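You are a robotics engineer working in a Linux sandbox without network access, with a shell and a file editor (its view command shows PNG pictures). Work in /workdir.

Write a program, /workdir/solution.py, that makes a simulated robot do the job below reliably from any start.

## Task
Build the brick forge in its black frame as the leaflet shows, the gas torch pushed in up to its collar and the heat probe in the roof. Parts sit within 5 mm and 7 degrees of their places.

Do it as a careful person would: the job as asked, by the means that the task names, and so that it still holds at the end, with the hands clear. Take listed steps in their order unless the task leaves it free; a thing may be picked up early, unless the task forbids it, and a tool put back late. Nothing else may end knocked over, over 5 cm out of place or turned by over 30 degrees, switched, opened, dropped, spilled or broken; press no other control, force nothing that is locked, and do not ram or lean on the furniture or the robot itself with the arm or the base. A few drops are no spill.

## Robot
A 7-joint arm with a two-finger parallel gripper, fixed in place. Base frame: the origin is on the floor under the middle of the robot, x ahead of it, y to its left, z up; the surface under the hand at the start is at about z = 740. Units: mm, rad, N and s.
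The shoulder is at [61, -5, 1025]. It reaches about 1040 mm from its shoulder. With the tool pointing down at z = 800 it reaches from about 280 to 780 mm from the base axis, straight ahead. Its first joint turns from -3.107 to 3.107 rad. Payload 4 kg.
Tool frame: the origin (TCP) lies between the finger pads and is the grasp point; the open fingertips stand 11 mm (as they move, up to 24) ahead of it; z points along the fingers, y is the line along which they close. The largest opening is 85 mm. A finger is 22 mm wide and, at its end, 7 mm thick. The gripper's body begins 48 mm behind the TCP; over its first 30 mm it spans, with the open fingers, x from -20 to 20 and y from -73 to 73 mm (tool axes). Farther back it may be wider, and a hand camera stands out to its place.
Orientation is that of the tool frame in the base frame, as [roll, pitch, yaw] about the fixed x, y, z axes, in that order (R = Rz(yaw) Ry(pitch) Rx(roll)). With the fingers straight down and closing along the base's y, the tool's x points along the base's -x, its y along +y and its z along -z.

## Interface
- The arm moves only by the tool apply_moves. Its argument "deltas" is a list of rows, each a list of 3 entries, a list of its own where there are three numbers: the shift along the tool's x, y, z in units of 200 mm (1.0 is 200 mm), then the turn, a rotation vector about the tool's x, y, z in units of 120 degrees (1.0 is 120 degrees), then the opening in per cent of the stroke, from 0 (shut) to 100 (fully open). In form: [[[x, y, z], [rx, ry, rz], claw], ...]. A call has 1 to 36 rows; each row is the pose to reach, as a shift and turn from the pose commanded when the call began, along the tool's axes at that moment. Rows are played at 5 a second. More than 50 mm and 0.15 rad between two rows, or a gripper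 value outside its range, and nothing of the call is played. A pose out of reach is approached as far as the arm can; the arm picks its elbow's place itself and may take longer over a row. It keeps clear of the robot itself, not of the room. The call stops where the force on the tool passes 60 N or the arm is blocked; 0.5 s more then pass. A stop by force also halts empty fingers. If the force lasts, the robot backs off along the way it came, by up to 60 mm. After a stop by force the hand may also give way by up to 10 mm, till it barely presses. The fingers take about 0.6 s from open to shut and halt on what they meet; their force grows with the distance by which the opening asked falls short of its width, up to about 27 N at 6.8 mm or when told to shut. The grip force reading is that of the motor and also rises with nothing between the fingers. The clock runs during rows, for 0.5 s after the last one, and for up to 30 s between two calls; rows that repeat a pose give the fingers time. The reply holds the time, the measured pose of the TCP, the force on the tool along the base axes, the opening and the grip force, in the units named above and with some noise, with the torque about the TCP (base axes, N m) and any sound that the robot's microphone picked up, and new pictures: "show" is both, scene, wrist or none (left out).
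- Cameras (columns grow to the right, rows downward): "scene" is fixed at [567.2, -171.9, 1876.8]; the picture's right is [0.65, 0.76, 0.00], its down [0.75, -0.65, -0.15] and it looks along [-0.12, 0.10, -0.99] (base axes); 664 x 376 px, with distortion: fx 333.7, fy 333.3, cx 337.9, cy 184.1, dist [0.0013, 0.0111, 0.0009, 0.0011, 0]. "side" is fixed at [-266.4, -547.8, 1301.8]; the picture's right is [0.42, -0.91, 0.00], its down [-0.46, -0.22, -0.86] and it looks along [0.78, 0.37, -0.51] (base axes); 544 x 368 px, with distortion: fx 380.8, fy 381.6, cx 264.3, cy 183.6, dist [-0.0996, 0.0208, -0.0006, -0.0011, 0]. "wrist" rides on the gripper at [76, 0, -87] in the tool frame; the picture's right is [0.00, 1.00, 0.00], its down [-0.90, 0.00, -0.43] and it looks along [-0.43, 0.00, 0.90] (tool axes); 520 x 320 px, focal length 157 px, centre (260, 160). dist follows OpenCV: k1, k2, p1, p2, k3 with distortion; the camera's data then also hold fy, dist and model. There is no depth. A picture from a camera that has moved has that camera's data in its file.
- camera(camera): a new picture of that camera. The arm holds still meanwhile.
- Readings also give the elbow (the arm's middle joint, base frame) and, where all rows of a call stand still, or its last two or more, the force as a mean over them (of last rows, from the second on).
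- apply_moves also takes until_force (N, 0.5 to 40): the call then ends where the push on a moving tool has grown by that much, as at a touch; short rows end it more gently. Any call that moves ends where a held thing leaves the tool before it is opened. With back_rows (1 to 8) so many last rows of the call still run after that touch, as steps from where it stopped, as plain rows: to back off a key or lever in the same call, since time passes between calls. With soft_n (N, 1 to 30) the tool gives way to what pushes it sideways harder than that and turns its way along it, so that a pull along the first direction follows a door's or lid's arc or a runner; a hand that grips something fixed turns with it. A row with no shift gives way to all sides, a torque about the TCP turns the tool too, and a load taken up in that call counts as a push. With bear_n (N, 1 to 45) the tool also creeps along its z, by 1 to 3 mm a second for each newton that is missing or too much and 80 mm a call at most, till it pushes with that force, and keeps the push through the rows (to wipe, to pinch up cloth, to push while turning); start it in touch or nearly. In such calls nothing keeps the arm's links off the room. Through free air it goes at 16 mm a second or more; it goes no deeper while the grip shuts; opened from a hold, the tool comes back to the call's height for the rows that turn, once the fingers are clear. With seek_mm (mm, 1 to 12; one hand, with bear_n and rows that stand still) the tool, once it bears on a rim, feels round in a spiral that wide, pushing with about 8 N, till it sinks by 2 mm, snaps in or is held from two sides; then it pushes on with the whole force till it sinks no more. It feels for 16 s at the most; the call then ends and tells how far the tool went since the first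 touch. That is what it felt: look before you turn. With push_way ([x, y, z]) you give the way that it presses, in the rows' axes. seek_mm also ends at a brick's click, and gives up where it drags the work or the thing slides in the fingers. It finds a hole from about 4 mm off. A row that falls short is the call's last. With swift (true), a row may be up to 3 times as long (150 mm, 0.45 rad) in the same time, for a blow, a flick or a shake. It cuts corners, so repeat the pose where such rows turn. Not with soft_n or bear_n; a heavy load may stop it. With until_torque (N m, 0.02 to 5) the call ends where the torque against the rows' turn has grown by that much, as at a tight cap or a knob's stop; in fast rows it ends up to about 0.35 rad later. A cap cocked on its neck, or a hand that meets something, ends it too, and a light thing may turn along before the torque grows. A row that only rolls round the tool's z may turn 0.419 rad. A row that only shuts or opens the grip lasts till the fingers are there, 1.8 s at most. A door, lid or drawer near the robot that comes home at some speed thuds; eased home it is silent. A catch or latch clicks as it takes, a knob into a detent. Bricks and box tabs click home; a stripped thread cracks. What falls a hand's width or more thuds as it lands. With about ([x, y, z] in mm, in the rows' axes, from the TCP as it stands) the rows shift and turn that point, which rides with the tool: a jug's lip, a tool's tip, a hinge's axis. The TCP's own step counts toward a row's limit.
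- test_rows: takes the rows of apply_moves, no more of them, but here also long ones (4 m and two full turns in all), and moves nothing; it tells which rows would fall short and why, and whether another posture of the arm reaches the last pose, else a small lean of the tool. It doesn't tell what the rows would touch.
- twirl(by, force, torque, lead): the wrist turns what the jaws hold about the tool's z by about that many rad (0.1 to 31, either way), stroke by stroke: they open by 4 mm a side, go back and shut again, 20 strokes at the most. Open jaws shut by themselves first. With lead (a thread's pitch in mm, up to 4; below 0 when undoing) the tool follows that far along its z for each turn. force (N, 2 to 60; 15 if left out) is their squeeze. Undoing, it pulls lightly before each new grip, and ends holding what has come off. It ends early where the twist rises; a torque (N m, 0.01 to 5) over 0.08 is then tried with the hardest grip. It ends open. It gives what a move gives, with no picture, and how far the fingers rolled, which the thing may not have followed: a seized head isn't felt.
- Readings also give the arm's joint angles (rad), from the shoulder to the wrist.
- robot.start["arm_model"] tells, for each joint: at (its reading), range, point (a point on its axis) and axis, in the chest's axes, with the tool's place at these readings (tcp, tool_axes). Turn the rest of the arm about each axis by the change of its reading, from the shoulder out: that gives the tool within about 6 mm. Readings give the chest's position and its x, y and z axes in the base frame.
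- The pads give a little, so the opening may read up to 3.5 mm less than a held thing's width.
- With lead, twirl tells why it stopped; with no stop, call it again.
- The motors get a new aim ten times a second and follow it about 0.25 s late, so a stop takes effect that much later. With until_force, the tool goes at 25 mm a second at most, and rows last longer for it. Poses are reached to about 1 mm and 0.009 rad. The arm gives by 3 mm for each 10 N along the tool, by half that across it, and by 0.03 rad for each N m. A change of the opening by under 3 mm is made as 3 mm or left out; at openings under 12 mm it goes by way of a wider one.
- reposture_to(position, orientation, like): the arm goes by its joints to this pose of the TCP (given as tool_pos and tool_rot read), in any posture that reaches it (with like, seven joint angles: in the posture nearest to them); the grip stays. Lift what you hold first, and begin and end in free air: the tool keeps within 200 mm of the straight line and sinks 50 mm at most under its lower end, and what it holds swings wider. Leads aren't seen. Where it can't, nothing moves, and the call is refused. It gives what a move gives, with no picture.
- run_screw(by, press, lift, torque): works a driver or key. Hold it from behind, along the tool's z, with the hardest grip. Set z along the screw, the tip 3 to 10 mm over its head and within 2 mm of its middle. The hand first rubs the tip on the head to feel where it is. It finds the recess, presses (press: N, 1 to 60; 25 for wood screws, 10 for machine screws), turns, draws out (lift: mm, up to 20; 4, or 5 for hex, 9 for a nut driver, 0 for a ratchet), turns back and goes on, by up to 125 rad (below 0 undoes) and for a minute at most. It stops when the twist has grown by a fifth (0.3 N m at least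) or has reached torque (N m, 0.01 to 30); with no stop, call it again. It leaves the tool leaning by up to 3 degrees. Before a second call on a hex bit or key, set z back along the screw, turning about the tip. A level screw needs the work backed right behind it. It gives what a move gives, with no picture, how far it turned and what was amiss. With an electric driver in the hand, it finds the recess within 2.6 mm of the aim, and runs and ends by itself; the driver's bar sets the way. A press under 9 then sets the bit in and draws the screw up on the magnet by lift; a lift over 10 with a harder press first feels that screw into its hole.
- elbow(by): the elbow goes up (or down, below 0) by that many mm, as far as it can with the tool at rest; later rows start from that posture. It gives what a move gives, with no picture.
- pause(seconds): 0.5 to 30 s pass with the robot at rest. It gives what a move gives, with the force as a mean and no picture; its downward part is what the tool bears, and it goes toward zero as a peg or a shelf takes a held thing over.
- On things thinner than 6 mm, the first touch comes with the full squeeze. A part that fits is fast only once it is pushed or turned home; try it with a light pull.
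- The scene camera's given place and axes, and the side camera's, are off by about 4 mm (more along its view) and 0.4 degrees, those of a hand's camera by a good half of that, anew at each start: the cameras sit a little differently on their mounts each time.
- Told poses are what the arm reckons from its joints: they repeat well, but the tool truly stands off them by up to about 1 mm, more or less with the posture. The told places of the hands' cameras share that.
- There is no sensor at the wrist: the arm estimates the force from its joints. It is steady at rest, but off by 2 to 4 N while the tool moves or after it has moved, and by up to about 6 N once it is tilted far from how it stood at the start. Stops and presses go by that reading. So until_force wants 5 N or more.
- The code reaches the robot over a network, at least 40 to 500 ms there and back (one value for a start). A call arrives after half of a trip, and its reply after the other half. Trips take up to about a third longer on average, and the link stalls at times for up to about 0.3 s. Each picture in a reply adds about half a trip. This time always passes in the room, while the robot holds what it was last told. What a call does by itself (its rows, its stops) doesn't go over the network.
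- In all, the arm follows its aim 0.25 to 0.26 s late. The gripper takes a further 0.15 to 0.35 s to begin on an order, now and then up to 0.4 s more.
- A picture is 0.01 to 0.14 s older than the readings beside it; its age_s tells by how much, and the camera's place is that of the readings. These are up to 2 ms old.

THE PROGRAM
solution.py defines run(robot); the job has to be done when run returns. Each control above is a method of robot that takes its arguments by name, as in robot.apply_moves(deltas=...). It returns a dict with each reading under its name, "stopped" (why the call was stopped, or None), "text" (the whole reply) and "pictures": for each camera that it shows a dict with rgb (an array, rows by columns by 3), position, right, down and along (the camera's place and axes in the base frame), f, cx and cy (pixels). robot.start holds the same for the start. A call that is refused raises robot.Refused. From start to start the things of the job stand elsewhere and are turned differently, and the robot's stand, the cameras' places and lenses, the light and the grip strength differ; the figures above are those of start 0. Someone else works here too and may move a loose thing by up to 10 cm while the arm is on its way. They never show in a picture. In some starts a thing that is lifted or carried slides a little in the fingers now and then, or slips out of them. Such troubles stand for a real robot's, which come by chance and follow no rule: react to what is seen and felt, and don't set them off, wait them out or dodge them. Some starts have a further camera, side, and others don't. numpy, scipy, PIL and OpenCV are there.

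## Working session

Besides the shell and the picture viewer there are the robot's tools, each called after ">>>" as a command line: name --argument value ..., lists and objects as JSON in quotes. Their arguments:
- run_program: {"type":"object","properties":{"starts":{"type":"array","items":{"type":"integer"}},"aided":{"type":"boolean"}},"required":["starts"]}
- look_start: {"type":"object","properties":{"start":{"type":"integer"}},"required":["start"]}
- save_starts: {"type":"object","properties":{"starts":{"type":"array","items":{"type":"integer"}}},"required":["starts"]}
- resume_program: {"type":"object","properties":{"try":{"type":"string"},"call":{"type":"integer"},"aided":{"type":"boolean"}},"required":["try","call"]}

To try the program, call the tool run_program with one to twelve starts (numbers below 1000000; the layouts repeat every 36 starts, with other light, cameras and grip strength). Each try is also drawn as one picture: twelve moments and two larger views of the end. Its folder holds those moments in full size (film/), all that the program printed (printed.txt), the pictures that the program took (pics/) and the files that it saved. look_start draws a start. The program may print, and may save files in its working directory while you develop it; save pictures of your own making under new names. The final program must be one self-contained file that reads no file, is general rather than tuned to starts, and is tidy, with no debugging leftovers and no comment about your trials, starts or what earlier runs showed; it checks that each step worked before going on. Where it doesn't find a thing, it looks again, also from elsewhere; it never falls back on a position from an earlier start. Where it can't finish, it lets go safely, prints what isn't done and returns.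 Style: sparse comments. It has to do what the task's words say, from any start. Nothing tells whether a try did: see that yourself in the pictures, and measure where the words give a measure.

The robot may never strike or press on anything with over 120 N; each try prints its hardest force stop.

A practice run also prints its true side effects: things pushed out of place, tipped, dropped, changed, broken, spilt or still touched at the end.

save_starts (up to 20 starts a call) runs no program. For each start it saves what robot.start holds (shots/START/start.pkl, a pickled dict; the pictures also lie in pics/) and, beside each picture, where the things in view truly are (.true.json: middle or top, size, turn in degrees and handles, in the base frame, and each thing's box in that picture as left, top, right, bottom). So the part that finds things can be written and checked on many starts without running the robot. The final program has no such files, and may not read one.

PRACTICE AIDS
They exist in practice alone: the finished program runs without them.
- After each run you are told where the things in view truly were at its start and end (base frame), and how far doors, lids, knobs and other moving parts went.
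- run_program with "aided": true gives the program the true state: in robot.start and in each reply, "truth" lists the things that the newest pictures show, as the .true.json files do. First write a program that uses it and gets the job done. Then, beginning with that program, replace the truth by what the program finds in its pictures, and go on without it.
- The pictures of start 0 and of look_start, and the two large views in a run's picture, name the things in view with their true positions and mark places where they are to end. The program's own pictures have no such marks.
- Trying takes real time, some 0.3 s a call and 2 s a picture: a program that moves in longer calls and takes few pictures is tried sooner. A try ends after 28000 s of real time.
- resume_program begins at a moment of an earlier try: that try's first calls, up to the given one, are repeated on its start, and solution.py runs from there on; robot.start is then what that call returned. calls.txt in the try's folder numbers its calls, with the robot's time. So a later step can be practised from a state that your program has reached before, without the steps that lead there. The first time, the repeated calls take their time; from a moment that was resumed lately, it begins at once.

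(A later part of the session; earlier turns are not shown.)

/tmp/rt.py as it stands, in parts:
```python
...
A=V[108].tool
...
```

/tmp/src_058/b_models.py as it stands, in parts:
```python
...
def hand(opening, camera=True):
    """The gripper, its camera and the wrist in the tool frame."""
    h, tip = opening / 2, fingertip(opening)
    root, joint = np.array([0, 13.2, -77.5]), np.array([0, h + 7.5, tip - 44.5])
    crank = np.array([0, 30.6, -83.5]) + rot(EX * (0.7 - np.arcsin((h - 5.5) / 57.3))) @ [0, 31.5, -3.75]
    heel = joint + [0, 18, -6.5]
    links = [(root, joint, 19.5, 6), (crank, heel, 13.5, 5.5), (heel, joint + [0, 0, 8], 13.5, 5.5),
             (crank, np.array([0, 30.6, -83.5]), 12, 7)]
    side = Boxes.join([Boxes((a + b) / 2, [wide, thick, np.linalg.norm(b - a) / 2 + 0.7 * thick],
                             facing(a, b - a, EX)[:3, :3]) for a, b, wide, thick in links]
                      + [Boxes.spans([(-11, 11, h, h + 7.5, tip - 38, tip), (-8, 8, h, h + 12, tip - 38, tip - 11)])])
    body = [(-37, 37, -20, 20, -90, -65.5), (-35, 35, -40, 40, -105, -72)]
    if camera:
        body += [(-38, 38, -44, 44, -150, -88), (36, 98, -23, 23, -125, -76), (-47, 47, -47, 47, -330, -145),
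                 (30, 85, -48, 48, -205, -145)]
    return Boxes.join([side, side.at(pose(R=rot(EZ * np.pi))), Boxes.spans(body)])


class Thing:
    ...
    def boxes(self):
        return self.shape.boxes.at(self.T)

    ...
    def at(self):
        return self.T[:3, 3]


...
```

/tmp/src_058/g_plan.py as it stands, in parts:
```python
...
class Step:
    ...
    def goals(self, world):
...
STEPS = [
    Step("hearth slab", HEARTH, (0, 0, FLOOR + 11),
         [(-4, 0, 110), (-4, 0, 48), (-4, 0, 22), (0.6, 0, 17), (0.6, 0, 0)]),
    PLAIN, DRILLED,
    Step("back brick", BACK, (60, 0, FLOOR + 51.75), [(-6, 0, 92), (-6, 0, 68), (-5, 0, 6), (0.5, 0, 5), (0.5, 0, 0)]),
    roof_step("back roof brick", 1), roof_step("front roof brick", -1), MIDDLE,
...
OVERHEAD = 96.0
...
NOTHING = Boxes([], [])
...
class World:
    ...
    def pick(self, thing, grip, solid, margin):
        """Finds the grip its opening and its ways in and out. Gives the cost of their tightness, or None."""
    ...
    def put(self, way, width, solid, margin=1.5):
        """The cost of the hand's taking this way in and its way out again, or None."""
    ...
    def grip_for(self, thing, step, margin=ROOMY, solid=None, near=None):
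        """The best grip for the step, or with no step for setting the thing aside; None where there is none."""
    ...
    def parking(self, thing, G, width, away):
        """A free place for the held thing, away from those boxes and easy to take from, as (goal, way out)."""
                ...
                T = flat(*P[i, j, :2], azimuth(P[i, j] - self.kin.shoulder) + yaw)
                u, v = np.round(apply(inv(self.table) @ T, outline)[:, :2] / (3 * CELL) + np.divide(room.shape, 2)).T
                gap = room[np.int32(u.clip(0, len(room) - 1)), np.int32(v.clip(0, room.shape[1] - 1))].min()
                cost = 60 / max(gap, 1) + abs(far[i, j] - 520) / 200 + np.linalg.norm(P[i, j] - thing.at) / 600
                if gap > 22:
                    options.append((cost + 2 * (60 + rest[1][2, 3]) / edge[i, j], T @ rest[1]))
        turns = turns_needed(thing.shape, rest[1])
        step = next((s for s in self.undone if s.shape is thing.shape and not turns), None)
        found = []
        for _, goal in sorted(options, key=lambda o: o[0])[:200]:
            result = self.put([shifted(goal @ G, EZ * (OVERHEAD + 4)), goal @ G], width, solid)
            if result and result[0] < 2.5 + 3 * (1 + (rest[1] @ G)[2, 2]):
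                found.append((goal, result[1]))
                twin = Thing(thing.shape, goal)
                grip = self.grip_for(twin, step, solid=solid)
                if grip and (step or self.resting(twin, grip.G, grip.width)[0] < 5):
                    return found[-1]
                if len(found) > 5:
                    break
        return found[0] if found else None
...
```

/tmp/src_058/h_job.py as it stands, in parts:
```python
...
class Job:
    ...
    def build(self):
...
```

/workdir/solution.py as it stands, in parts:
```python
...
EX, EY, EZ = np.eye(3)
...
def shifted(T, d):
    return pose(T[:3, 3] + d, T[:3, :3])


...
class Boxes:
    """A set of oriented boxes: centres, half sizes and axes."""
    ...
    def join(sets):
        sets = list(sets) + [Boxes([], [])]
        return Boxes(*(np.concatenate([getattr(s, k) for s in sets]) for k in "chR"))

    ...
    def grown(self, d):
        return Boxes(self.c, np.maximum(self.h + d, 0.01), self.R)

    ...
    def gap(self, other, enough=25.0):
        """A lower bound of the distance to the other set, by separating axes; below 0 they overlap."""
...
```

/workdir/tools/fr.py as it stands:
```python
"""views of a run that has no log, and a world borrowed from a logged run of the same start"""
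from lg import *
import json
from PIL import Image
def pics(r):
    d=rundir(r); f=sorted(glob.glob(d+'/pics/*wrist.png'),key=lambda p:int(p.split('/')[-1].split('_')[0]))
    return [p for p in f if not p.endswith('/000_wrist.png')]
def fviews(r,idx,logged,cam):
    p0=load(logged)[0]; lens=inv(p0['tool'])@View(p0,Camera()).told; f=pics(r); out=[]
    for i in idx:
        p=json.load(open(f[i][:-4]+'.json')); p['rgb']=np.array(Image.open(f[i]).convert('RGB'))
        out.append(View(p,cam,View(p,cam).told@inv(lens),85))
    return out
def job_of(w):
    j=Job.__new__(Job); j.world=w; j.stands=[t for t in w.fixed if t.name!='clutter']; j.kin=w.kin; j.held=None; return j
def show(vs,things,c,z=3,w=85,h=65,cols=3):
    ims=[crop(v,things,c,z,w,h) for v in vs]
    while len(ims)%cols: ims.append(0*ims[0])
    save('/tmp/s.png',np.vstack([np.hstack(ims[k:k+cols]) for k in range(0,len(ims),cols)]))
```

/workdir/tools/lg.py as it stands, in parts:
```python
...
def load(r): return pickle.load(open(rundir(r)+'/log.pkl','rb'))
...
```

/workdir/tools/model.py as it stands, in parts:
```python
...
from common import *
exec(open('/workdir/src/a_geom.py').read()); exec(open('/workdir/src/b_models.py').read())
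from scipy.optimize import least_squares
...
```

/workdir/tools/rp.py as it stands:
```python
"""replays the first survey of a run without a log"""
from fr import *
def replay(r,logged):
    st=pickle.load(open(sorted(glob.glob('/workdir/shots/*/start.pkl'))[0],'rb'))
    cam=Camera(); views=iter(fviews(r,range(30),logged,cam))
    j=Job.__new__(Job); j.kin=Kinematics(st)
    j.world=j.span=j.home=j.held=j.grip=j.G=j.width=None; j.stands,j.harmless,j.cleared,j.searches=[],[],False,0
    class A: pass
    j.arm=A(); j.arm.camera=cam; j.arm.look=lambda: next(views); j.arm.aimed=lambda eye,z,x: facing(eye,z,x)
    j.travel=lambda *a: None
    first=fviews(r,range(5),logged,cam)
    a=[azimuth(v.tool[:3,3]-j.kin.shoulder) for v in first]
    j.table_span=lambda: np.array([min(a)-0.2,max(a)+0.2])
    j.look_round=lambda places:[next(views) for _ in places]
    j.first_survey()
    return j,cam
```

View /tmp/s.png

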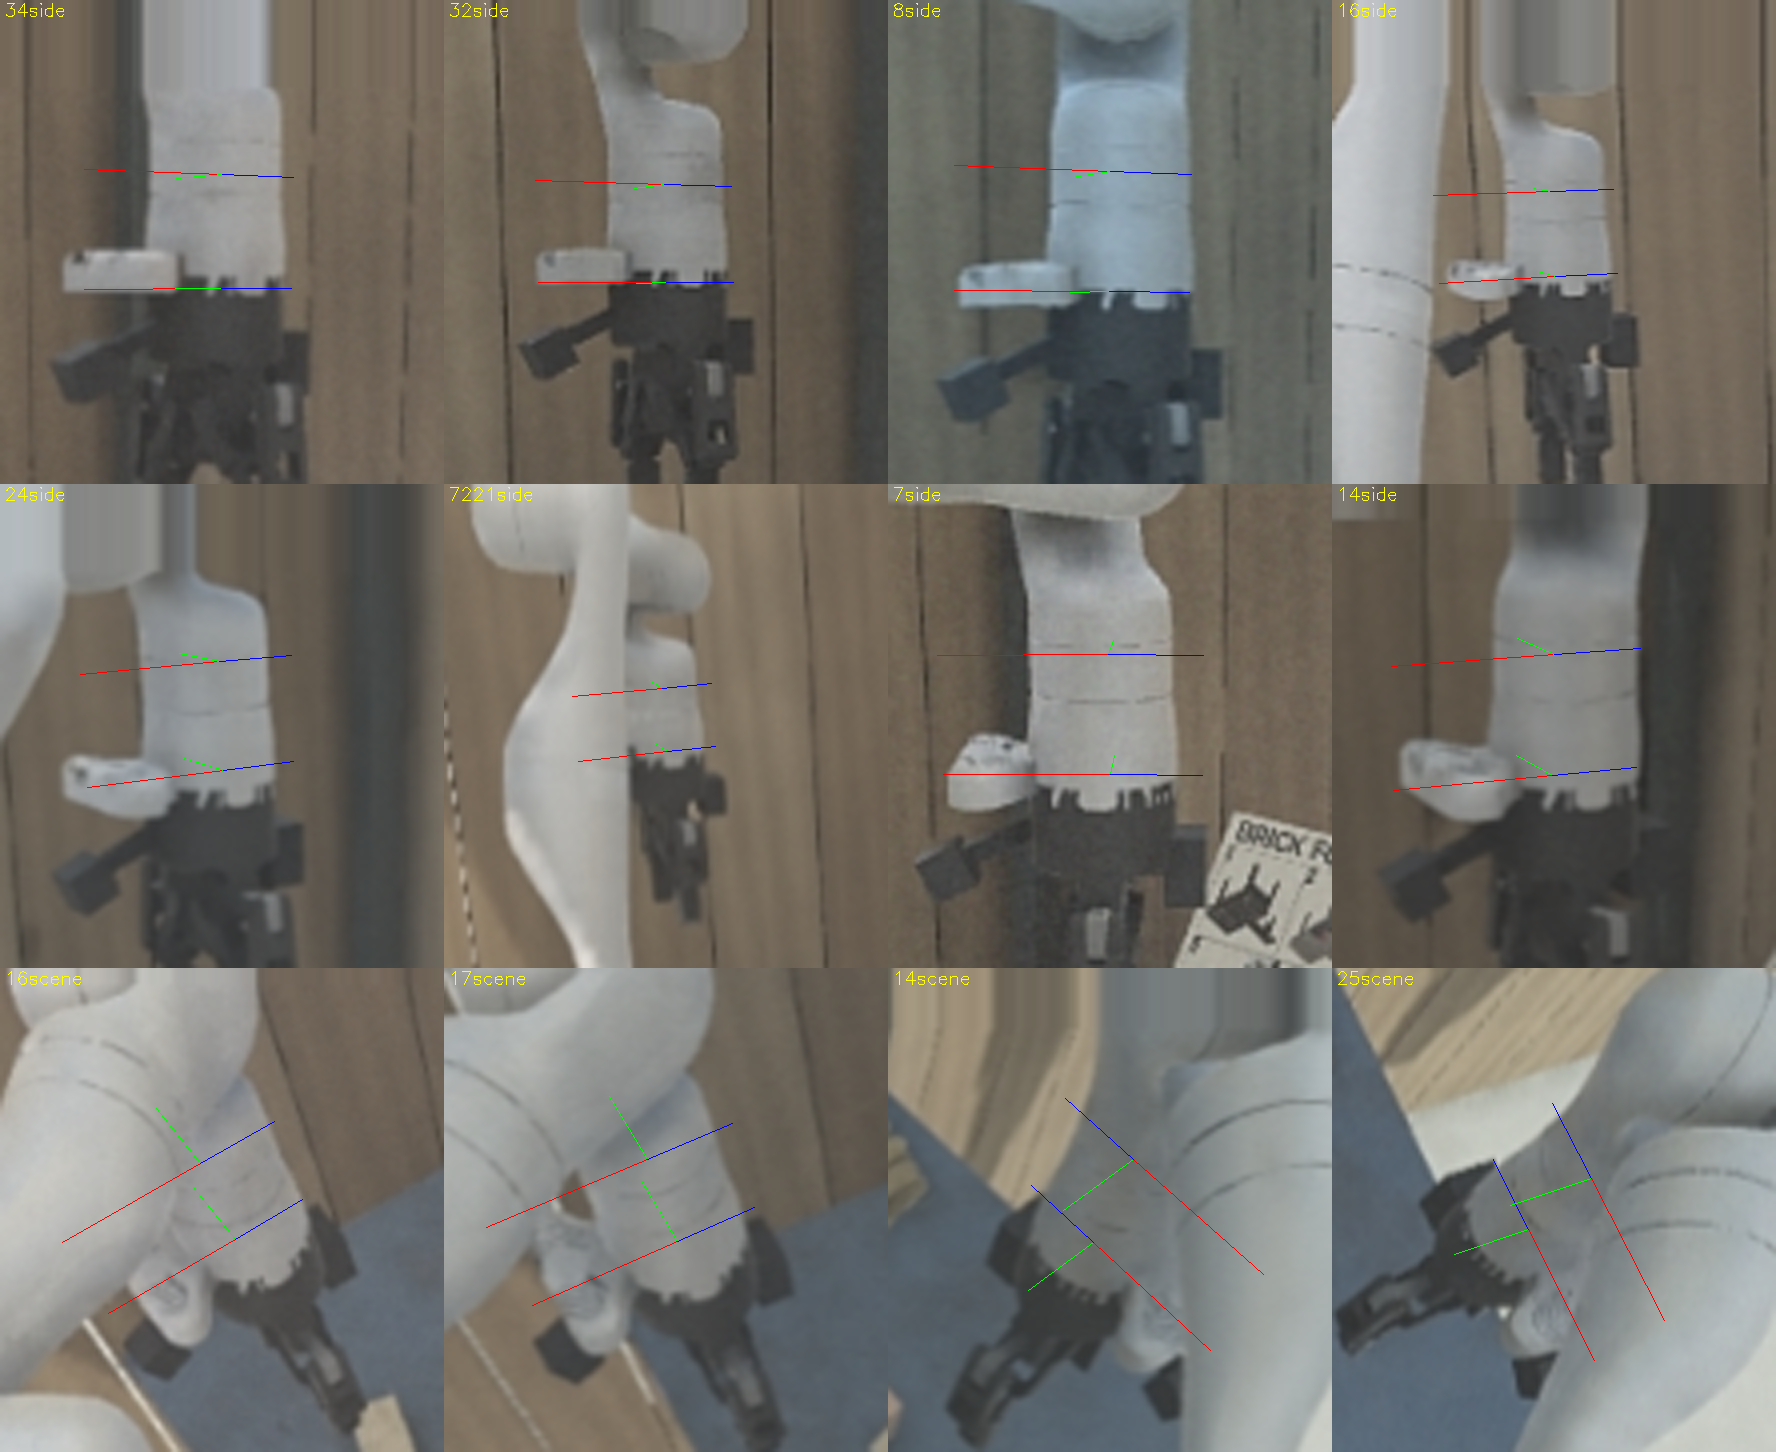

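```bash
cd /workdir; python3 - <<'E'
import re
p='src/b_models.py'; s=open(p).read()
old="""                 (30, 85, -48, 48, -205, -145)]"""
new="""                 (30, 85, -48, 48, -205, -145), (-53, -30, -24, 24, -122, -80)]"""
assert s.count(old)==1; open(p,'w').write(s.replace(old,new))
p='src/g_plan.py'; s=open(p).read()
old="""        found = []
        for _, goal in sorted(options, key=lambda o: o[0])[:200]:
            result = self.put([shifted(goal @ G, EZ * (OVERHEAD + 4)), goal @ G], width, solid)
"""
new="""        found, padded = [], Boxes.join([solid] + [t.boxes.grown(10) for t in self.forge])
        for _, goal in sorted(options, key=lambda o: o[0])[:200]:
            result = self.put([shifted(goal @ G, EZ * (OVERHEAD + 4)), goal @ G], width, padded)
"""
assert s.count(old)==1; open(p,'w').write(s.replace(old,new))
E
./build.sh final; diff /tmp/final_058.py solution.py; ls tools; cat tools/lg.py | head -20; cat >> /tmp/rt.py <<'E'
print('withdrawal')
T=shifted(A,(789-A[2,3])*EZ)
for s in range(0,140,15):
    P=shifted(T,-s*T[:3,2]); print(s, round(hand(50).at(P).pick([-1]).gap(top,80),1))
E
cd tools; python3 - < /tmp/rt.py | tail -11
```

```text
295c295
<                  (30, 85, -48, 48, -205, -145)]
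---
>                  (30, 85, -48, 48, -205, -145), (-53, -30, -24, 24, -122, -80)]
1511c1511
<         found = []
---
>         found, padded = [], Boxes.join([solid] + [t.boxes.grown(10) for t in self.forge])
1513c1513
<             result = self.put([shifted(goal @ G, EZ * (OVERHEAD + 4)), goal @ G], width, solid)
---
>             result = self.put([shifted(goal @ G, EZ * (OVERHEAD + 4)), goal @ G], width, padded)
brief.sh
cf1.py
cf2.py
cls.py
col.py
col2.py
col3.py
common.py
cp.py
cp1.py
cp2.py
cp3.py
cr.py
det1.py
det2.py
det3.py
dev.py
e1.py
e2.py
e3.py
e4.py
e5.py
ed.py
ex1.py
ex2.py
explib.py
extra.txt
fr.py
fs1.py
fs2.py
fs3.py
fs4.py
fs5.py
gr1.py
gr2.py
h1.py
h2.py
h3.py
hd1.py
hd2.py
hd3.py
hd4.py
hd5.py
hd6.py
hv.py
leaf.py
lg.py
lib.py
lo.py
mkres.py
model.py
model2.py
multi.py
p1.py
pl.py
pl1.py
pl2.py
pl3.py
r1.py
r2.py
r3.py
r4.py
r5.py
reg.py
resume.py
rp.py
seq.py
sheet.py
show.sh
sl.py
sl1.py
st1.py
sv.py
sv2.py
t1.py
t2.py
t3.py
tc.py
tomo.py
tp.py
tp2.py
tri.py
tt1.py
tt2.py
verdict.py
z1.py
from sv import *
ALL={s.name:s for s in (FRAME,HOLDER,CRADLE,LEAFLET,HEARTH,WALL,BACK,ROOF,CROWN,DOOR,TORCH,PROBE)}
def rundir(r): return (glob.glob(f'/workdir/runs/{r}') or sorted(glob.glob(f'/workdir/runs/{r}*')))[-1] if not str(r).startswith('/') else r
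def load(r): return pickle.load(open(rundir(r)+'/log.pkl','rb'))
def state(L,i,tag=-1):
    p=L[i]; notes=p['notes']
    k=i
    while not notes and k>0: k-=1; notes=L[k]['notes']
    n=notes[tag] if isinstance(tag,int) else [x for x in notes if x['tag']==tag][-1]
    cam=Camera(); cam.mount[:]=n['mount']; cam.table=n['table']
    v=View(p,cam,p['tool'],p['opening'])
    things=[Thing(ALL.get(a) or Shape('clutter',Boxes([0,0,h[2]],h)),T.copy()) for a,T,h in n['things']]
    return v,things,n
def sheet(r,idx,z=1.5,cols=2,out='/tmp/s.png',over=True,box=None):
    L=load(r); ims=[]
    for i in idx:
        tag=-1
        if isinstance(i,tuple): i,tag=i
        v,things,n=state(L,i,tag)
        im=overlay(v,[t for t in things if t.name!='clutter'] if over else [],z); im=np.uint8(255*(im/255)**0.8)
withdrawal
0 45.5
15 34.9
30 24.4
45 13.8
60 3.3
75 -2.1
90 -2.1
105 -2.1
120 6.5
135 13.3
```

```bash
cd /workdir/tools; cat > /tmp/chk.py <<'E'
from rp import *
import sys,time
g=Job.build.__globals__
new=g['hand']
def old(o,camera=True):
    b=new(o,camera); return b.pick(slice(0,-1)) if camera else b
for r in sys.argv[1:]:
    t0=time.time()
    try: j,cam=replay(r,'051_start3610')
    except Exception as e: print(r,'replay',repr(e)); continue
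    w=j.world; out=[]
    for step in STEPS:
        parts=[t for t in w.loose if t.shape is step.shape]
        if not parts: out.append('?'); w.placed[step]=Thing(step.shape,step.goals(w)[0]); continue
        p=parts[0]; res=[]
        for h in (old,new):
            g['hand']=h; gr=w.grip_for(p,step); res.append(gr)
        s='=' if all(res) and np.allclose(res[0].T,res[1].T) else '-' if not any(res) else 'd' if all(res) else 'LOST' if res[0] else 'gain'
        ga=w.grip_for(p,None)
        s+='p' if ga and w.parking(p,ga.G,ga.width,NOTHING) else 'N' if ga else 'x'
        out.append(s); w.loose.remove(p); w.placed[step]=Thing(step.shape,step.goals(w)[0])
    print(r,out,round(time.time()-t0),flush=True)
E
(timeout 280 python3 - $(cd ../runs; ls -d 058_start1801[2-7]) < /tmp/chk.py > /tmp/c1.txt 2>&1 &
timeout 280 python3 - $(cd ../runs; ls -d 058_start1801[89] 058_start1802*) < /tmp/chk.py > /tmp/c2.txt 2>&1; wait); cat /tmp/c1.txt /tmp/c2.txt
```

```text
058_start18012 ['=p', '=p', '=p', '=p', '=p', '=p', '=p', '=p', '-x', '=p', '-p'] 54
058_start18013 ['=p', '=p', '=p', '=p', '=p', '=p', '=p', '-p', '-p', '=p', '=p'] 62
058_start18014 ['=p', '=p', '=p', '=p', '=p', '=p', '=p', '-x', '=p', '=p', '=p'] 69
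058_start18015 ['=p', '=p', '-p', '=p', '=p', '=p', '=p', '-p', '=p', '=p', '=p'] 67
058_start18018 ['=p', '=p', '=p', '=p', '=p', '=p', '=p', '-p', '=p', '=p', '=p'] 56
058_start18019 ['=p', '=p', '=p', '=p', '=p', '=p', '=p', '=p', '-x', 'dp', '=p'] 44
058_start18020 ['=p', '=p', '=p', '=p', '=p', '=p', '=p', '=p', '-p', '=p', '=p'] 74
058_start18021 ['=p', '=p', '=p', '=p', '=p', '=p', '=p', '=p', '=p', '=p', '=p'] 55
```

```bash
cd /workdir; cp solution.py /tmp/final_059.py; rm -rf /tmp/src_059; cp -r src /tmp/src_059; awk 'length>120' solution.py | wc -l; cat tools/verdict.py | head -40
```

```text
0
import sys,re,glob,os
for d in sorted(glob.glob(f'/workdir/runs/{sys.argv[1]}_*')): print(d, os.listdir(d)); break
```

>>> run_program --starts '[21624,21625,21626,21627,21628,21629,21630,21631,21632,21633,21634,21635]' --aided false

```text
start 21624: the program ran to its end; ended at 688 s after 368 calls; force stops 0; side effects: none; picture: runs/059_start21624/film.png
truly, at the start (base frame, mm): hearth slab middle [630.0, 293.0, 751.0], turned -79.0 degrees; plain wall brick middle [440.0, 195.0, 778.0], turned -85.0 degrees; drilled wall brick middle [477.0, 467.0, 778.0], turned -87.0 degrees; back brick middle [494.0, -66.0, 770.0], turned 159.0 degrees; roof brick middle [436.0, 290.0, 756.0], turned 162.0 degrees; door brick middle [712.0, -281.0, 781.0], turned -50.0 degrees; roof brick middle [399.0, -41.0, 756.0], turned 82.0 degrees; door brick middle [385.0, -272.0, 781.0], turned 170.0 degrees; drilled roof brick middle [661.0, -176.0, 766.0], turned -85.0 degrees; gas torch middle [597.0, 66.0, 778.0], turned 100.0 degrees; heat probe middle [748.0, 123.0, 750.0], turned 27.0 degrees
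truly, at the end (base frame, mm): hearth slab middle [576.0, 110.0, 765.0], turned -90.0 degrees; plain wall brick middle [576.0, 156.0, 798.0], turned 90.0 degrees; drilled wall brick middle [575.0, 65.0, 798.0], turned 90.0 degrees; back brick middle [636.0, 110.0, 806.0], turned -90.0 degrees; roof brick middle [628.0, 110.0, 852.0], turned 90.0 degrees; door brick middle [479.0, 70.0, 795.0], turned -90.0 degrees; roof brick middle [522.0, 111.0, 852.0], turned 90.0 degrees; door brick middle [479.0, 151.0, 795.0], turned -90.0 degrees; drilled roof brick middle [575.0, 111.0, 862.0], turned -90.0 degrees; gas torch middle [574.0, -12.0, 798.0], turned -90.0 degrees; heat probe middle [576.0, 110.0, 868.0], turned -10.0 degrees; leaflet middle [900.0, 135.0, 873.0], turned -88.0 degrees
the forge is built

start 21625: the program ran to its end; ended at 731 s after 346 calls; force stops 0; side effects: none; picture: runs/059_start21625/film.png
truly, at the start (base frame, mm): hearth slab middle [380.0, 362.0, 751.0], turned -1.0 degrees; plain wall brick middle [703.0, 300.0, 778.0], turned 70.0 degrees; drilled wall brick middle [658.0, 435.0, 778.0], turned -179.0 degrees; back brick middle [722.0, 120.0, 770.0], turned -179.0 degrees; roof brick middle [523.0, 429.0, 756.0], turned -60.0 degrees; door brick middle [397.0, 183.0, 781.0], turned 15.0 degrees; roof brick middle [437.0, -186.0, 756.0], turned 117.0 degrees; door brick middle [392.0, 86.0, 781.0], turned -129.0 degrees; drilled roof brick middle [724.0, -174.0, 766.0], turned -90.0 degrees; gas torch middle [612.0, -265.0, 759.0], turned -72.0 degrees; heat probe middle [468.0, 0.0, 750.0], turned -135.0 degrees
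truly, at the end (base frame, mm): hearth slab middle [576.0, 111.0, 765.0], turned 90.0 degrees; plain wall brick middle [576.0, 156.0, 798.0], turned 90.0 degrees; drilled wall brick middle [575.0, 67.0, 798.0], turned -90.0 degrees; back brick middle [636.0, 110.0, 806.0], turned 90.0 degrees; roof brick middle [628.0, 110.0, 852.0], turned 90.0 degrees; door brick middle [479.0, 151.0, 795.0], turned 90.0 degrees; roof brick middle [524.0, 111.0, 852.0], turned -90.0 degrees; door brick middle [478.0, 70.0, 795.0], turned 90.0 degrees; drilled roof brick middle [576.0, 110.0, 862.0], turned 90.0 degrees; gas torch middle [575.0, -10.0, 798.0], turned -90.0 degrees; heat probe middle [576.0, 110.0, 868.0], turned 1.0 degrees; leaflet middle [901.0, 36.0, 873.0], turned -92.0 degrees
the forge is built

start 21626: the program ran to its end; ended at 666 s after 321 calls; force stops 0; side effects: none; picture: runs/059_start21626/film.png
truly, at the start (base frame, mm): hearth slab middle [403.0, 536.0, 751.0], turned 93.0 degrees; plain wall brick middle [246.0, 441.0, 778.0], turned -100.0 degrees; drilled wall brick middle [311.0, 714.0, 778.0], turned 16.0 degrees; back brick middle [269.0, 284.0, 770.0], turned -65.0 degrees; roof brick middle [164.0, 574.0, 756.0], turned 24.0 degrees; door brick middle [472.0, 175.0, 781.0], turned -106.0 degrees; roof brick middle [603.0, 11.0, 756.0], turned 107.0 degrees; door brick middle [363.0, 216.0, 781.0], turned 155.0 degrees; drilled roof brick middle [789.0, 162.0, 766.0], turned -32.0 degrees; gas torch middle [657.0, 225.0, 759.0], turned 49.0 degrees; heat probe middle [499.0, 81.0, 750.0], turned -56.0 degrees; leaflet middle [655.0, 573.0, 873.0], turned -49.0 degrees
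truly, at the end (base frame, mm): hearth slab middle [470.0, 344.0, 765.0], turned 135.0 degrees; plain wall brick middle [439.0, 376.0, 798.0], turned -45.0 degrees; drilled wall brick middle [503.0, 312.0, 798.0], turned 135.0 degrees; back brick middle [512.0, 386.0, 806.0], turned 135.0 degrees; roof brick middle [432.0, 306.0, 852.0], turned 135.0 degrees; door brick middle [429.0, 246.0, 795.0], turned 135.0 degrees; roof brick middle [507.0, 381.0, 852.0], turned -45.0 degrees; door brick middle [373.0, 303.0, 795.0], turned 135.0 degrees; drilled roof brick middle [470.0, 343.0, 862.0], turned 135.0 degrees; gas torch middle [556.0, 257.0, 798.0], turned -45.0 degrees; heat probe middle [470.0, 344.0, 868.0], turned -139.0 degrees; leaflet middle [655.0, 573.0, 873.0], turned -49.0 degrees
the forge is built

start 21627: the program ran to its end; ended at 1288 s after 717 calls; force stops 0; side effects: none; picture: runs/059_start21627/film.png
truly, at the start (base frame, mm): hearth slab middle [713.0, -79.0, 751.0], turned -100.0 degrees; plain wall brick middle [444.0, 69.0, 778.0], turned 52.0 degrees; drilled wall brick middle [718.0, 150.0, 778.0], turned -28.0 degrees; back brick middle [464.0, -343.0, 770.0], turned -111.0 degrees; roof brick middle [424.0, 206.0, 756.0], turned 163.0 degrees; door brick middle [567.0, -30.0, 781.0], turned 87.0 degrees; roof brick middle [436.0, -433.0, 756.0], turned 7.0 degrees; door brick middle [451.0, -30.0, 781.0], turned -78.0 degrees; drilled roof brick middle [704.0, -452.0, 766.0], turned -154.0 degrees; gas torch middle [545.0, -515.0, 776.0], turned -90.0 degrees; heat probe middle [553.0, -325.0, 753.0], turned 111.0 degrees
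truly, at the end (base frame, mm): hearth slab middle [576.0, -189.0, 765.0], turned -90.0 degrees; plain wall brick middle [576.0, -144.0, 798.0], turned 90.0 degrees; drilled wall brick middle [574.0, -235.0, 798.0], turned 90.0 degrees; back brick middle [636.0, -190.0, 806.0], turned 90.0 degrees; roof brick middle [523.0, -190.0, 852.0], turned 90.0 degrees; door brick middle [478.0, -230.0, 795.0], turned -90.0 degrees; roof brick middle [628.0, -190.0, 852.0], turned -90.0 degrees; door brick middle [477.0, -149.0, 795.0], turned 90.0 degrees; drilled roof brick middle [574.0, -189.0, 862.0], turned 90.0 degrees; gas torch middle [574.0, -311.0, 798.0], turned -90.0 degrees; heat probe middle [575.0, -189.0, 868.0], turned 126.0 degrees; leaflet middle [909.0, -210.0, 873.0], turned -90.0 degrees
plain wall: the plain wall does not go into its place
back brick: the back brick has slipped out of the fingers
back roof brick: the roof brick has slipped out of the fingers
drilled roof brick: the fingers did not close on the drilled roof brick
drilled roof brick: the drilled roof brick has slipped out of the fingers
drilled roof brick: the drilled roof brick has slipped out of the fingers
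the forge is built

start 21628: the program ran to its end; ended at 737 s after 337 calls; force stops 0; side effects: none; picture: runs/059_start21628/film.png
truly, at the start (base frame, mm): hearth slab middle [569.0, 255.0, 751.0], turned 87.0 degrees; plain wall brick middle [721.0, 373.0, 778.0], turned -110.0 degrees; drilled wall brick middle [481.0, 531.0, 778.0], turned 100.0 degrees; back brick middle [613.0, 528.0, 770.0], turned 76.0 degrees; roof brick middle [430.0, 411.0, 756.0], turned -133.0 degrees; door brick middle [619.0, -195.0, 781.0], turned -17.0 degrees; roof brick middle [461.0, -252.0, 756.0], turned 121.0 degrees; door brick middle [400.0, -5.0, 781.0], turned -45.0 degrees; drilled roof brick middle [712.0, -217.0, 766.0], turned -65.0 degrees; gas torch middle [724.0, 67.0, 759.0], turned 89.0 degrees; heat probe middle [673.0, 162.0, 750.0], turned 167.0 degrees
truly, at the end (base frame, mm): hearth slab middle [575.0, 110.0, 765.0], turned 90.0 degrees; plain wall brick middle [575.0, 156.0, 798.0], turned -90.0 degrees; drilled wall brick middle [575.0, 65.0, 798.0], turned -90.0 degrees; back brick middle [635.0, 111.0, 806.0], turned 90.0 degrees; roof brick middle [628.0, 111.0, 852.0], turned -90.0 degrees; door brick middle [478.0, 69.0, 795.0], turned -90.0 degrees; roof brick middle [523.0, 110.0, 852.0], turned 90.0 degrees; door brick middle [478.0, 152.0, 795.0], turned 90.0 degrees; drilled roof brick middle [576.0, 110.0, 862.0], turned -90.0 degrees; gas torch middle [575.0, -11.0, 798.0], turned -90.0 degrees; heat probe middle [576.0, 110.0, 868.0], turned -4.0 degrees; leaflet middle [896.0, 67.0, 873.0], turned -96.0 degrees
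the forge is built

start 21629: the program ran to its end; ended at 782 s after 374 calls; force stops 0; side effects: none; picture: runs/059_start21629/film.png
truly, at the start (base frame, mm): hearth slab middle [623.0, 524.0, 751.0], turned -128.0 degrees; plain wall brick middle [533.0, 293.0, 778.0], turned -98.0 degrees; drilled wall brick middle [570.0, 390.0, 778.0], turned 74.0 degrees; back brick middle [278.0, 68.0, 770.0], turned 107.0 degrees; roof brick middle [404.0, 559.0, 756.0], turned 66.0 degrees; door brick middle [278.0, 154.0, 781.0], turned -145.0 degrees; roof brick middle [360.0, -49.0, 756.0], turned 112.0 degrees; door brick middle [399.0, 309.0, 781.0], turned 111.0 degrees; drilled roof brick middle [578.0, -120.0, 766.0], turned 175.0 degrees; gas torch middle [445.0, -165.0, 776.0], turned -90.0 degrees; heat probe middle [632.0, 193.0, 750.0], turned 76.0 degrees
truly, at the end (base frame, mm): hearth slab middle [476.0, 160.0, 765.0], turned -90.0 degrees; plain wall brick middle [476.0, 205.0, 798.0], turned -90.0 degrees; drilled wall brick middle [476.0, 115.0, 798.0], turned 90.0 degrees; back brick middle [536.0, 160.0, 806.0], turned -90.0 degrees; roof brick middle [422.0, 160.0, 852.0], turned 90.0 degrees; door brick middle [379.0, 120.0, 795.0], turned -90.0 degrees; roof brick middle [528.0, 161.0, 852.0], turned -90.0 degrees; door brick middle [379.0, 201.0, 795.0], turned -90.0 degrees; drilled roof brick middle [475.0, 160.0, 862.0], turned -90.0 degrees; gas torch middle [476.0, 39.0, 798.0], turned -91.0 degrees; heat probe middle [475.0, 160.0, 868.0], turned 11.0 degrees; leaflet middle [809.0, 140.0, 873.0], turned -90.0 degrees
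the forge is built

start 21630: the program ran to its end; ended at 763 s after 437 calls; force stops 0; side effects: none; picture: runs/059_start21630/film.png
truly, at the start (base frame, mm): hearth slab middle [563.0, 337.0, 751.0], turned -80.0 degrees; plain wall brick middle [337.0, 246.0, 778.0], turned -170.0 degrees; drilled wall brick middle [371.0, 498.0, 778.0], turned -19.0 degrees; back brick middle [658.0, 264.0, 770.0], turned -176.0 degrees; roof brick middle [599.0, 488.0, 756.0], turned -144.0 degrees; door brick middle [670.0, 39.0, 781.0], turned -166.0 degrees; roof brick middle [364.0, -62.0, 756.0], turned -83.0 degrees; door brick middle [328.0, 111.0, 781.0], turned 5.0 degrees; drilled roof brick middle [650.0, -90.0, 766.0], turned 40.0 degrees; gas torch middle [441.0, -261.0, 759.0], turned -158.0 degrees; heat probe middle [672.0, 123.0, 750.0], turned 105.0 degrees
truly, at the end (base frame, mm): hearth slab middle [525.0, 161.0, 765.0], turned -90.0 degrees; plain wall brick middle [524.0, 206.0, 798.0], turned -90.0 degrees; drilled wall brick middle [526.0, 116.0, 798.0], turned -90.0 degrees; back brick middle [586.0, 161.0, 806.0], turned -90.0 degrees; roof brick middle [473.0, 161.0, 852.0], turned 90.0 degrees; door brick middle [428.0, 120.0, 795.0], turned 90.0 degrees; roof brick middle [578.0, 161.0, 852.0], turned 90.0 degrees; door brick middle [428.0, 201.0, 795.0], turned 90.0 degrees; drilled roof brick middle [525.0, 161.0, 862.0], turned -90.0 degrees; gas torch middle [526.0, 39.0, 798.0], turned -90.0 degrees; heat probe middle [525.0, 161.0, 868.0], turned 168.0 degrees; leaflet middle [849.0, 129.0, 873.0], turned -88.0 degrees
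front roof brick: the roof brick has slipped out of the fingers
gas torch: the gas torch has slipped out of the fingers
the forge is built

start 21631: the program ran to its end; ended at 639 s after 333 calls; force stops 0; side effects: none; picture: runs/059_start21631/film.png
truly, at the start (base frame, mm): hearth slab middle [707.0, 252.0, 751.0], turned -118.0 degrees; plain wall brick middle [469.0, 306.0, 778.0], turned -104.0 degrees; drilled wall brick middle [710.0, 411.0, 778.0], turned 111.0 degrees; back brick middle [505.0, -43.0, 770.0], turned 8.0 degrees; roof brick middle [474.0, 507.0, 756.0], turned 64.0 degrees; door brick middle [699.0, 142.0, 781.0], turned 94.0 degrees; roof brick middle [416.0, -233.0, 756.0], turned 26.0 degrees; door brick middle [714.0, 48.0, 781.0], turned 92.0 degrees; drilled roof brick middle [612.0, -206.0, 766.0], turned 81.0 degrees; gas torch middle [719.0, -248.0, 759.0], turned 75.0 degrees; heat probe middle [588.0, 150.0, 771.0], turned -9.0 degrees
truly, at the end (base frame, mm): hearth slab middle [576.0, 110.0, 765.0], turned -90.0 degrees; plain wall brick middle [576.0, 156.0, 798.0], turned -90.0 degrees; drilled wall brick middle [576.0, 65.0, 798.0], turned 90.0 degrees; back brick middle [636.0, 111.0, 806.0], turned -90.0 degrees; roof brick middle [523.0, 110.0, 852.0], turned 90.0 degrees; door brick middle [479.0, 151.0, 795.0], turned 90.0 degrees; roof brick middle [628.0, 110.0, 852.0], turned -90.0 degrees; door brick middle [479.0, 70.0, 795.0], turned 90.0 degrees; drilled roof brick middle [576.0, 111.0, 862.0], turned -90.0 degrees; gas torch middle [576.0, -11.0, 798.0], turned -90.0 degrees; heat probe middle [576.0, 110.0, 868.0], turned 57.0 degrees; leaflet middle [910.0, 171.0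, 873.0], turned -89.0 degrees
the forge is built

start 21632: the program ran to its end; ended at 559 s after 318 calls; force stops 0; side effects: none; picture: runs/059_start21632/film.png
truly, at the start (base frame, mm): hearth slab middle [610.0, 307.0, 751.0], turned 65.0 degrees; plain wall brick middle [435.0, 255.0, 778.0], turned 100.0 degrees; drilled wall brick middle [599.0, 492.0, 778.0], turned 127.0 degrees; back brick middle [337.0, 177.0, 770.0], turned -26.0 degrees; roof brick middle [410.0, 516.0, 756.0], turned 56.0 degrees; door brick middle [664.0, 144.0, 781.0], turned -122.0 degrees; roof brick middle [700.0, -72.0, 756.0], turned -12.0 degrees; door brick middle [661.0, 52.0, 781.0], turned 163.0 degrees; drilled roof brick middle [614.0, -203.0, 766.0], turned -57.0 degrees; gas torch middle [332.0, -156.0, 759.0], turned -115.0 degrees; heat probe middle [422.0, -205.0, 750.0], turned 156.0 degrees
truly, at the end (base frame, mm): hearth slab middle [526.0, 161.0, 765.0], turned 90.0 degrees; plain wall brick middle [525.0, 205.0, 798.0], turned -90.0 degrees; drilled wall brick middle [526.0, 115.0, 798.0], turned 90.0 degrees; back brick middle [586.0, 160.0, 806.0], turned -90.0 degrees; roof brick middle [473.0, 160.0, 852.0], turned 90.0 degrees; door brick middle [429.0, 201.0, 795.0], turned 90.0 degrees; roof brick middle [578.0, 160.0, 852.0], turned -90.0 degrees; door brick middle [429.0, 121.0, 795.0], turned 90.0 degrees; drilled roof brick middle [525.0, 160.0, 862.0], turned 90.0 degrees; gas torch middle [525.0, 39.0, 798.0], turned -90.0 degrees; heat probe middle [525.0, 161.0, 868.0], turned -163.0 degrees; leaflet middle [848.0, 198.0, 873.0], turned -87.0 degrees
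the forge is built

start 21633: the program ran to its end; ended at 634 s after 368 calls; force stops 0; side effects: none; picture: runs/059_start21633/film.png
truly, at the start (base frame, mm): hearth slab middle [618.0, -85.0, 751.0], turned 178.0 degrees; plain wall brick middle [654.0, -236.0, 778.0], turned -61.0 degrees; drilled wall brick middle [751.0, 81.0, 778.0], turned 27.0 degrees; back brick middle [418.0, -23.0, 770.0], turned -56.0 degrees; roof brick middle [567.0, 84.0, 756.0], turned 99.0 degrees; door brick middle [105.0, -344.0, 781.0], turned -75.0 degrees; roof brick middle [246.0, -258.0, 756.0], turned 93.0 degrees; door brick middle [343.0, -56.0, 781.0], turned 114.0 degrees; drilled roof brick middle [343.0, -516.0, 766.0], turned 114.0 degrees; gas torch middle [436.0, -372.0, 759.0], turned -40.0 degrees; heat probe middle [451.0, -88.0, 750.0], turned 41.0 degrees
truly, at the end (base frame, mm): hearth slab middle [450.0, -223.0, 765.0], turned -135.0 degrees; plain wall brick middle [481.0, -191.0, 798.0], turned 45.0 degrees; drilled wall brick middle [418.0, -256.0, 798.0], turned 45.0 degrees; back brick middle [493.0, -266.0, 806.0], turned -135.0 degrees; roof brick middle [412.0, -185.0, 852.0], turned -135.0 degrees; door brick middle [352.0, -183.0, 795.0], turned -135.0 degrees; roof brick middle [487.0, -260.0, 852.0], turned 45.0 degrees; door brick middle [410.0, -125.0, 795.0], turned -135.0 degrees; drilled roof brick middle [450.0, -222.0, 862.0], turned -135.0 degrees; gas torch middle [363.0, -309.0, 798.0], turned -135.0 degrees; heat probe middle [450.0, -222.0, 868.0], turned -3.0 degrees; leaflet middle [647.0, -497.0, 873.0], turned -135.0 degrees
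the forge is built

start 21634: the program ran to its end; ended at 1655 s after 720 calls; force stops 0; side effects: none; picture: runs/059_start21634/film.png
truly, at the start (base frame, mm): hearth slab middle [512.0, 413.0, 751.0], turned -97.0 degrees; plain wall brick middle [427.0, 595.0, 778.0], turned 86.0 degrees; drilled wall brick middle [618.0, 652.0, 778.0], turned -112.0 degrees; back brick middle [592.0, 508.0, 770.0], turned 159.0 degrees; roof brick middle [299.0, 483.0, 756.0], turned 104.0 degrees; door brick middle [362.0, 173.0, 781.0], turned 78.0 degrees; roof brick middle [545.0, -145.0, 756.0], turned -5.0 degrees; door brick middle [654.0, 0.0, 781.0], turned 35.0 degrees; drilled roof brick middle [631.0, 242.0, 766.0], turned -129.0 degrees; gas torch middle [495.0, -11.0, 763.0], turned -134.0 degrees; heat probe middle [288.0, 171.0, 750.0], turned 1.0 degrees
truly, at the end (base frame, mm): hearth slab middle [475.0, 260.0, 765.0], turned -90.0 degrees; plain wall brick middle [476.0, 306.0, 798.0], turned -90.0 degrees; drilled wall brick middle [476.0, 215.0, 798.0], turned -90.0 degrees; back brick middle [536.0, 259.0, 806.0], turned -90.0 degrees; roof brick middle [528.0, 260.0, 852.0], turned -90.0 degrees; door brick middle [379.0, 219.0, 795.0], turned -90.0 degrees; roof brick middle [422.0, 260.0, 852.0], turned 90.0 degrees; door brick middle [378.0, 301.0, 795.0], turned 90.0 degrees; drilled roof brick middle [475.0, 259.0, 862.0], turned -90.0 degrees; gas torch middle [476.0, 139.0, 798.0], turned -90.0 degrees; heat probe middle [475.0, 259.0, 868.0], turned -125.0 degrees; leaflet middle [809.0, 240.0, 873.0], turned -90.0 degrees
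drilled wall: the wall brick has slipped out of the fingers
drilled wall: the fingers met something on their way to the wall brick
drilled wall: the wall brick has slipped out of the fingers
back brick: the back brick has slipped out of the fingers
left door: the door brick has slipped out of the fingers
right door: the door brick has slipped out of the fingers
the forge is built

start 21635: the program ran to its end; ended at 665 s after 348 calls; force stops 0; side effects: none; picture: runs/059_start21635/film.png
truly, at the start (base frame, mm): hearth slab middle [454.0, 384.0, 751.0], turned 7.0 degrees; plain wall brick middle [593.0, 470.0, 778.0], turned -110.0 degrees; drilled wall brick middle [598.0, 618.0, 778.0], turned -2.0 degrees; back brick middle [654.0, 340.0, 770.0], turned 163.0 degrees; roof brick middle [556.0, 347.0, 756.0], turned 99.0 degrees; door brick middle [814.0, -60.0, 781.0], turned 103.0 degrees; roof brick middle [472.0, -194.0, 756.0], turned -156.0 degrees; door brick middle [817.0, 0.0, 781.0], turned 97.0 degrees; drilled roof brick middle [489.0, 34.0, 766.0], turned 73.0 degrees; gas torch middle [663.0, -168.0, 759.0], turned 30.0 degrees; heat probe middle [734.0, -37.0, 750.0], turned -83.0 degrees
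truly, at the end (base frame, mm): hearth slab middle [626.0, 211.0, 765.0], turned 90.0 degrees; plain wall brick middle [626.0, 256.0, 798.0], turned -90.0 degrees; drilled wall brick middle [626.0, 165.0, 798.0], turned -90.0 degrees; back brick middle [686.0, 210.0, 806.0], turned 90.0 degrees; roof brick middle [678.0, 211.0, 852.0], turned 90.0 degrees; door brick middle [528.0, 170.0, 795.0], turned 90.0 degrees; roof brick middle [572.0, 210.0, 852.0], turned 90.0 degrees; door brick middle [528.0, 251.0, 795.0], turned 90.0 degrees; drilled roof brick middle [625.0, 211.0, 862.0], turned 90.0 degrees; gas torch middle [625.0, 89.0, 798.0], turned -90.0 degrees; heat probe middle [626.0, 210.0, 868.0], turned 60.0 degrees; leaflet middle [885.0, 286.0, 873.0], turned -76.0 degrees
left door: something new lies near the door brick
the forge is built
```

```bash
cd /workdir; grep -l leaflet shots/35/pics/*.true.json; python3 - <<'E'
import json,glob
for f in glob.glob('/workdir/shots/35/pics/*.true.json'):
    d=json.load(open(f)); d=d if isinstance(d,list) else d.get('things',d)
    print(f,[t for t in d if 'leaflet' in str(t)])
E
cat > /tmp/ends.txt <<'E'
21624 576,110,765,-90 576,156,798,90 575,65,798,90 636,110,806,-90 628,110,852,90 479,70,795,-90 522,111,852,90 479,151,795,-90 575,111,862,-90 574,-12,798,-90 576,110,868,0
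21625 576,111,765,90 576,156,798,90 575,67,798,-90 636,110,806,90 628,110,852,90 479,151,795,90 524,111,852,-90 478,70,795,90 576,110,862,90 575,-10,798,-90 576,110,868,0
21626 470,344,765,135 439,376,798,-45 503,312,798,135 512,386,806,135 432,306,852,135 429,246,795,135 507,381,852,-45 373,303,795,135 470,343,862,135 556,257,798,-45 470,344,868,0
21627 576,-189,765,-90 576,-144,798,90 574,-235,798,90 636,-190,806,90 523,-190,852,90 478,-230,795,-90 628,-190,852,-90 477,-149,795,90 574,-189,862,90 574,-311,798,-90 575,-189,868,0
21628 575,110,765,90 575,156,798,-90 575,65,798,-90 635,111,806,90 628,111,852,-90 478,69,795,-90 523,110,852,90 478,152,795,90 576,110,862,-90 575,-11,798,-90 576,110,868,0
21629 476,160,765,-90 476,205,798,-90 476,115,798,90 536,160,806,-90 422,160,852,90 379,120,795,-90 528,161,852,-90 379,201,795,-90 475,160,862,-90 476,39,798,-91 475,160,868,0
21630 525,161,765,-90 524,206,798,-90 526,116,798,-90 586,161,806,-90 473,161,852,90 428,120,795,90 578,161,852,90 428,201,795,90 525,161,862,-90 526,39,798,-90 525,161,868,0
21631 576,110,765,-90 576,156,798,-90 576,65,798,90 636,111,806,-90 523,110,852,90 479,151,795,90 628,110,852,-90 479,70,795,90 576,111,862,-90 576,-11,798,-90 576,110,868,0
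21632 526,161,765,90 525,205,798,-90 526,115,798,90 586,160,806,-90 473,160,852,90 429,201,795,90 578,160,852,-90 429,121,795,90 525,160,862,90 525,39,798,-90 525,161,868,0
21633 450,-223,765,-135 481,-191,798,45 418,-256,798,45 493,-266,806,-135 412,-185,852,-135 352,-183,795,-135 487,-260,852,45 410,-125,795,-135 450,-222,862,-135 363,-309,798,-135 450,-222,868,0
21634 475,260,765,-90 476,306,798,-90 476,215,798,-90 536,259,806,-90 528,260,852,-90 379,219,795,-90 422,260,852,90 378,301,795,90 475,259,862,-90 476,139,798,-90 475,259,868,0
21635 626,211,765,90 626,256,798,-90 626,165,798,-90 686,210,806,90 678,211,852,90 528,170,795,90 572,210,852,90 528,251,795,90 625,211,862,90 625,89,798,-90 626,210,868,0
E
cat > /tmp/ends.py <<'E'
import numpy as np,sys
for l in open(sys.argv[1]):
    s,*p=l.split(); p=np.array([eval(x) for x in p],float)
    a=np.radians(round((p[9,3]+90)/45)*45); R=np.array([[np.cos(a),-np.sin(a)],[np.sin(a),np.cos(a)]])
    q=np.c_[(p[:,:2]-p[:4,:2].mean(0))@R+[15,0],p[:,2]]
    G=[[(0,0,765)],[(0,44.5,798)],[(0,-44.5,798)],[(60,0,806)],[(52,0,852),(-52,0,852)],[(-97,40.5,795),(-97,-40.5,795)]]; G+=G[4:]+[[(0,0,862)],[(0,-120.5,798)],[(0,0,868)]]
    print(s,round(max(min(np.linalg.norm(x-np.array(g)) for g in gs) for x,gs in zip(q,G)),1),'mm', np.abs((p[:10,3]-np.degrees(a)-90+90)%180-90+0).round().tolist() and np.abs((p[:10,3]-np.degrees(a)+90+90)%180-90).max(),'deg')
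E
python3 /tmp/ends.py /tmp/ends.txt
```

```text
/workdir/shots/35/pics/000_wrist.true.json []
/workdir/shots/35/pics/000_side.true.json []
/workdir/shots/35/pics/000_scene.true.json []
21624 2.5 mm 0.0 deg
21625 1.0 mm 0.0 deg
21626 2.0 mm 0.0 deg
21627 1.8 mm 0.0 deg
21628 1.1 mm 0.0 deg
21629 2.0 mm 1.0 deg
21630 1.7 mm 0.0 deg
21631 1.1 mm 0.0 deg
21632 1.3 mm 0.0 deg
21633 2.0 mm 0.0 deg
21634 1.8 mm 0.0 deg
21635 2.1 mm 0.0 deg
```

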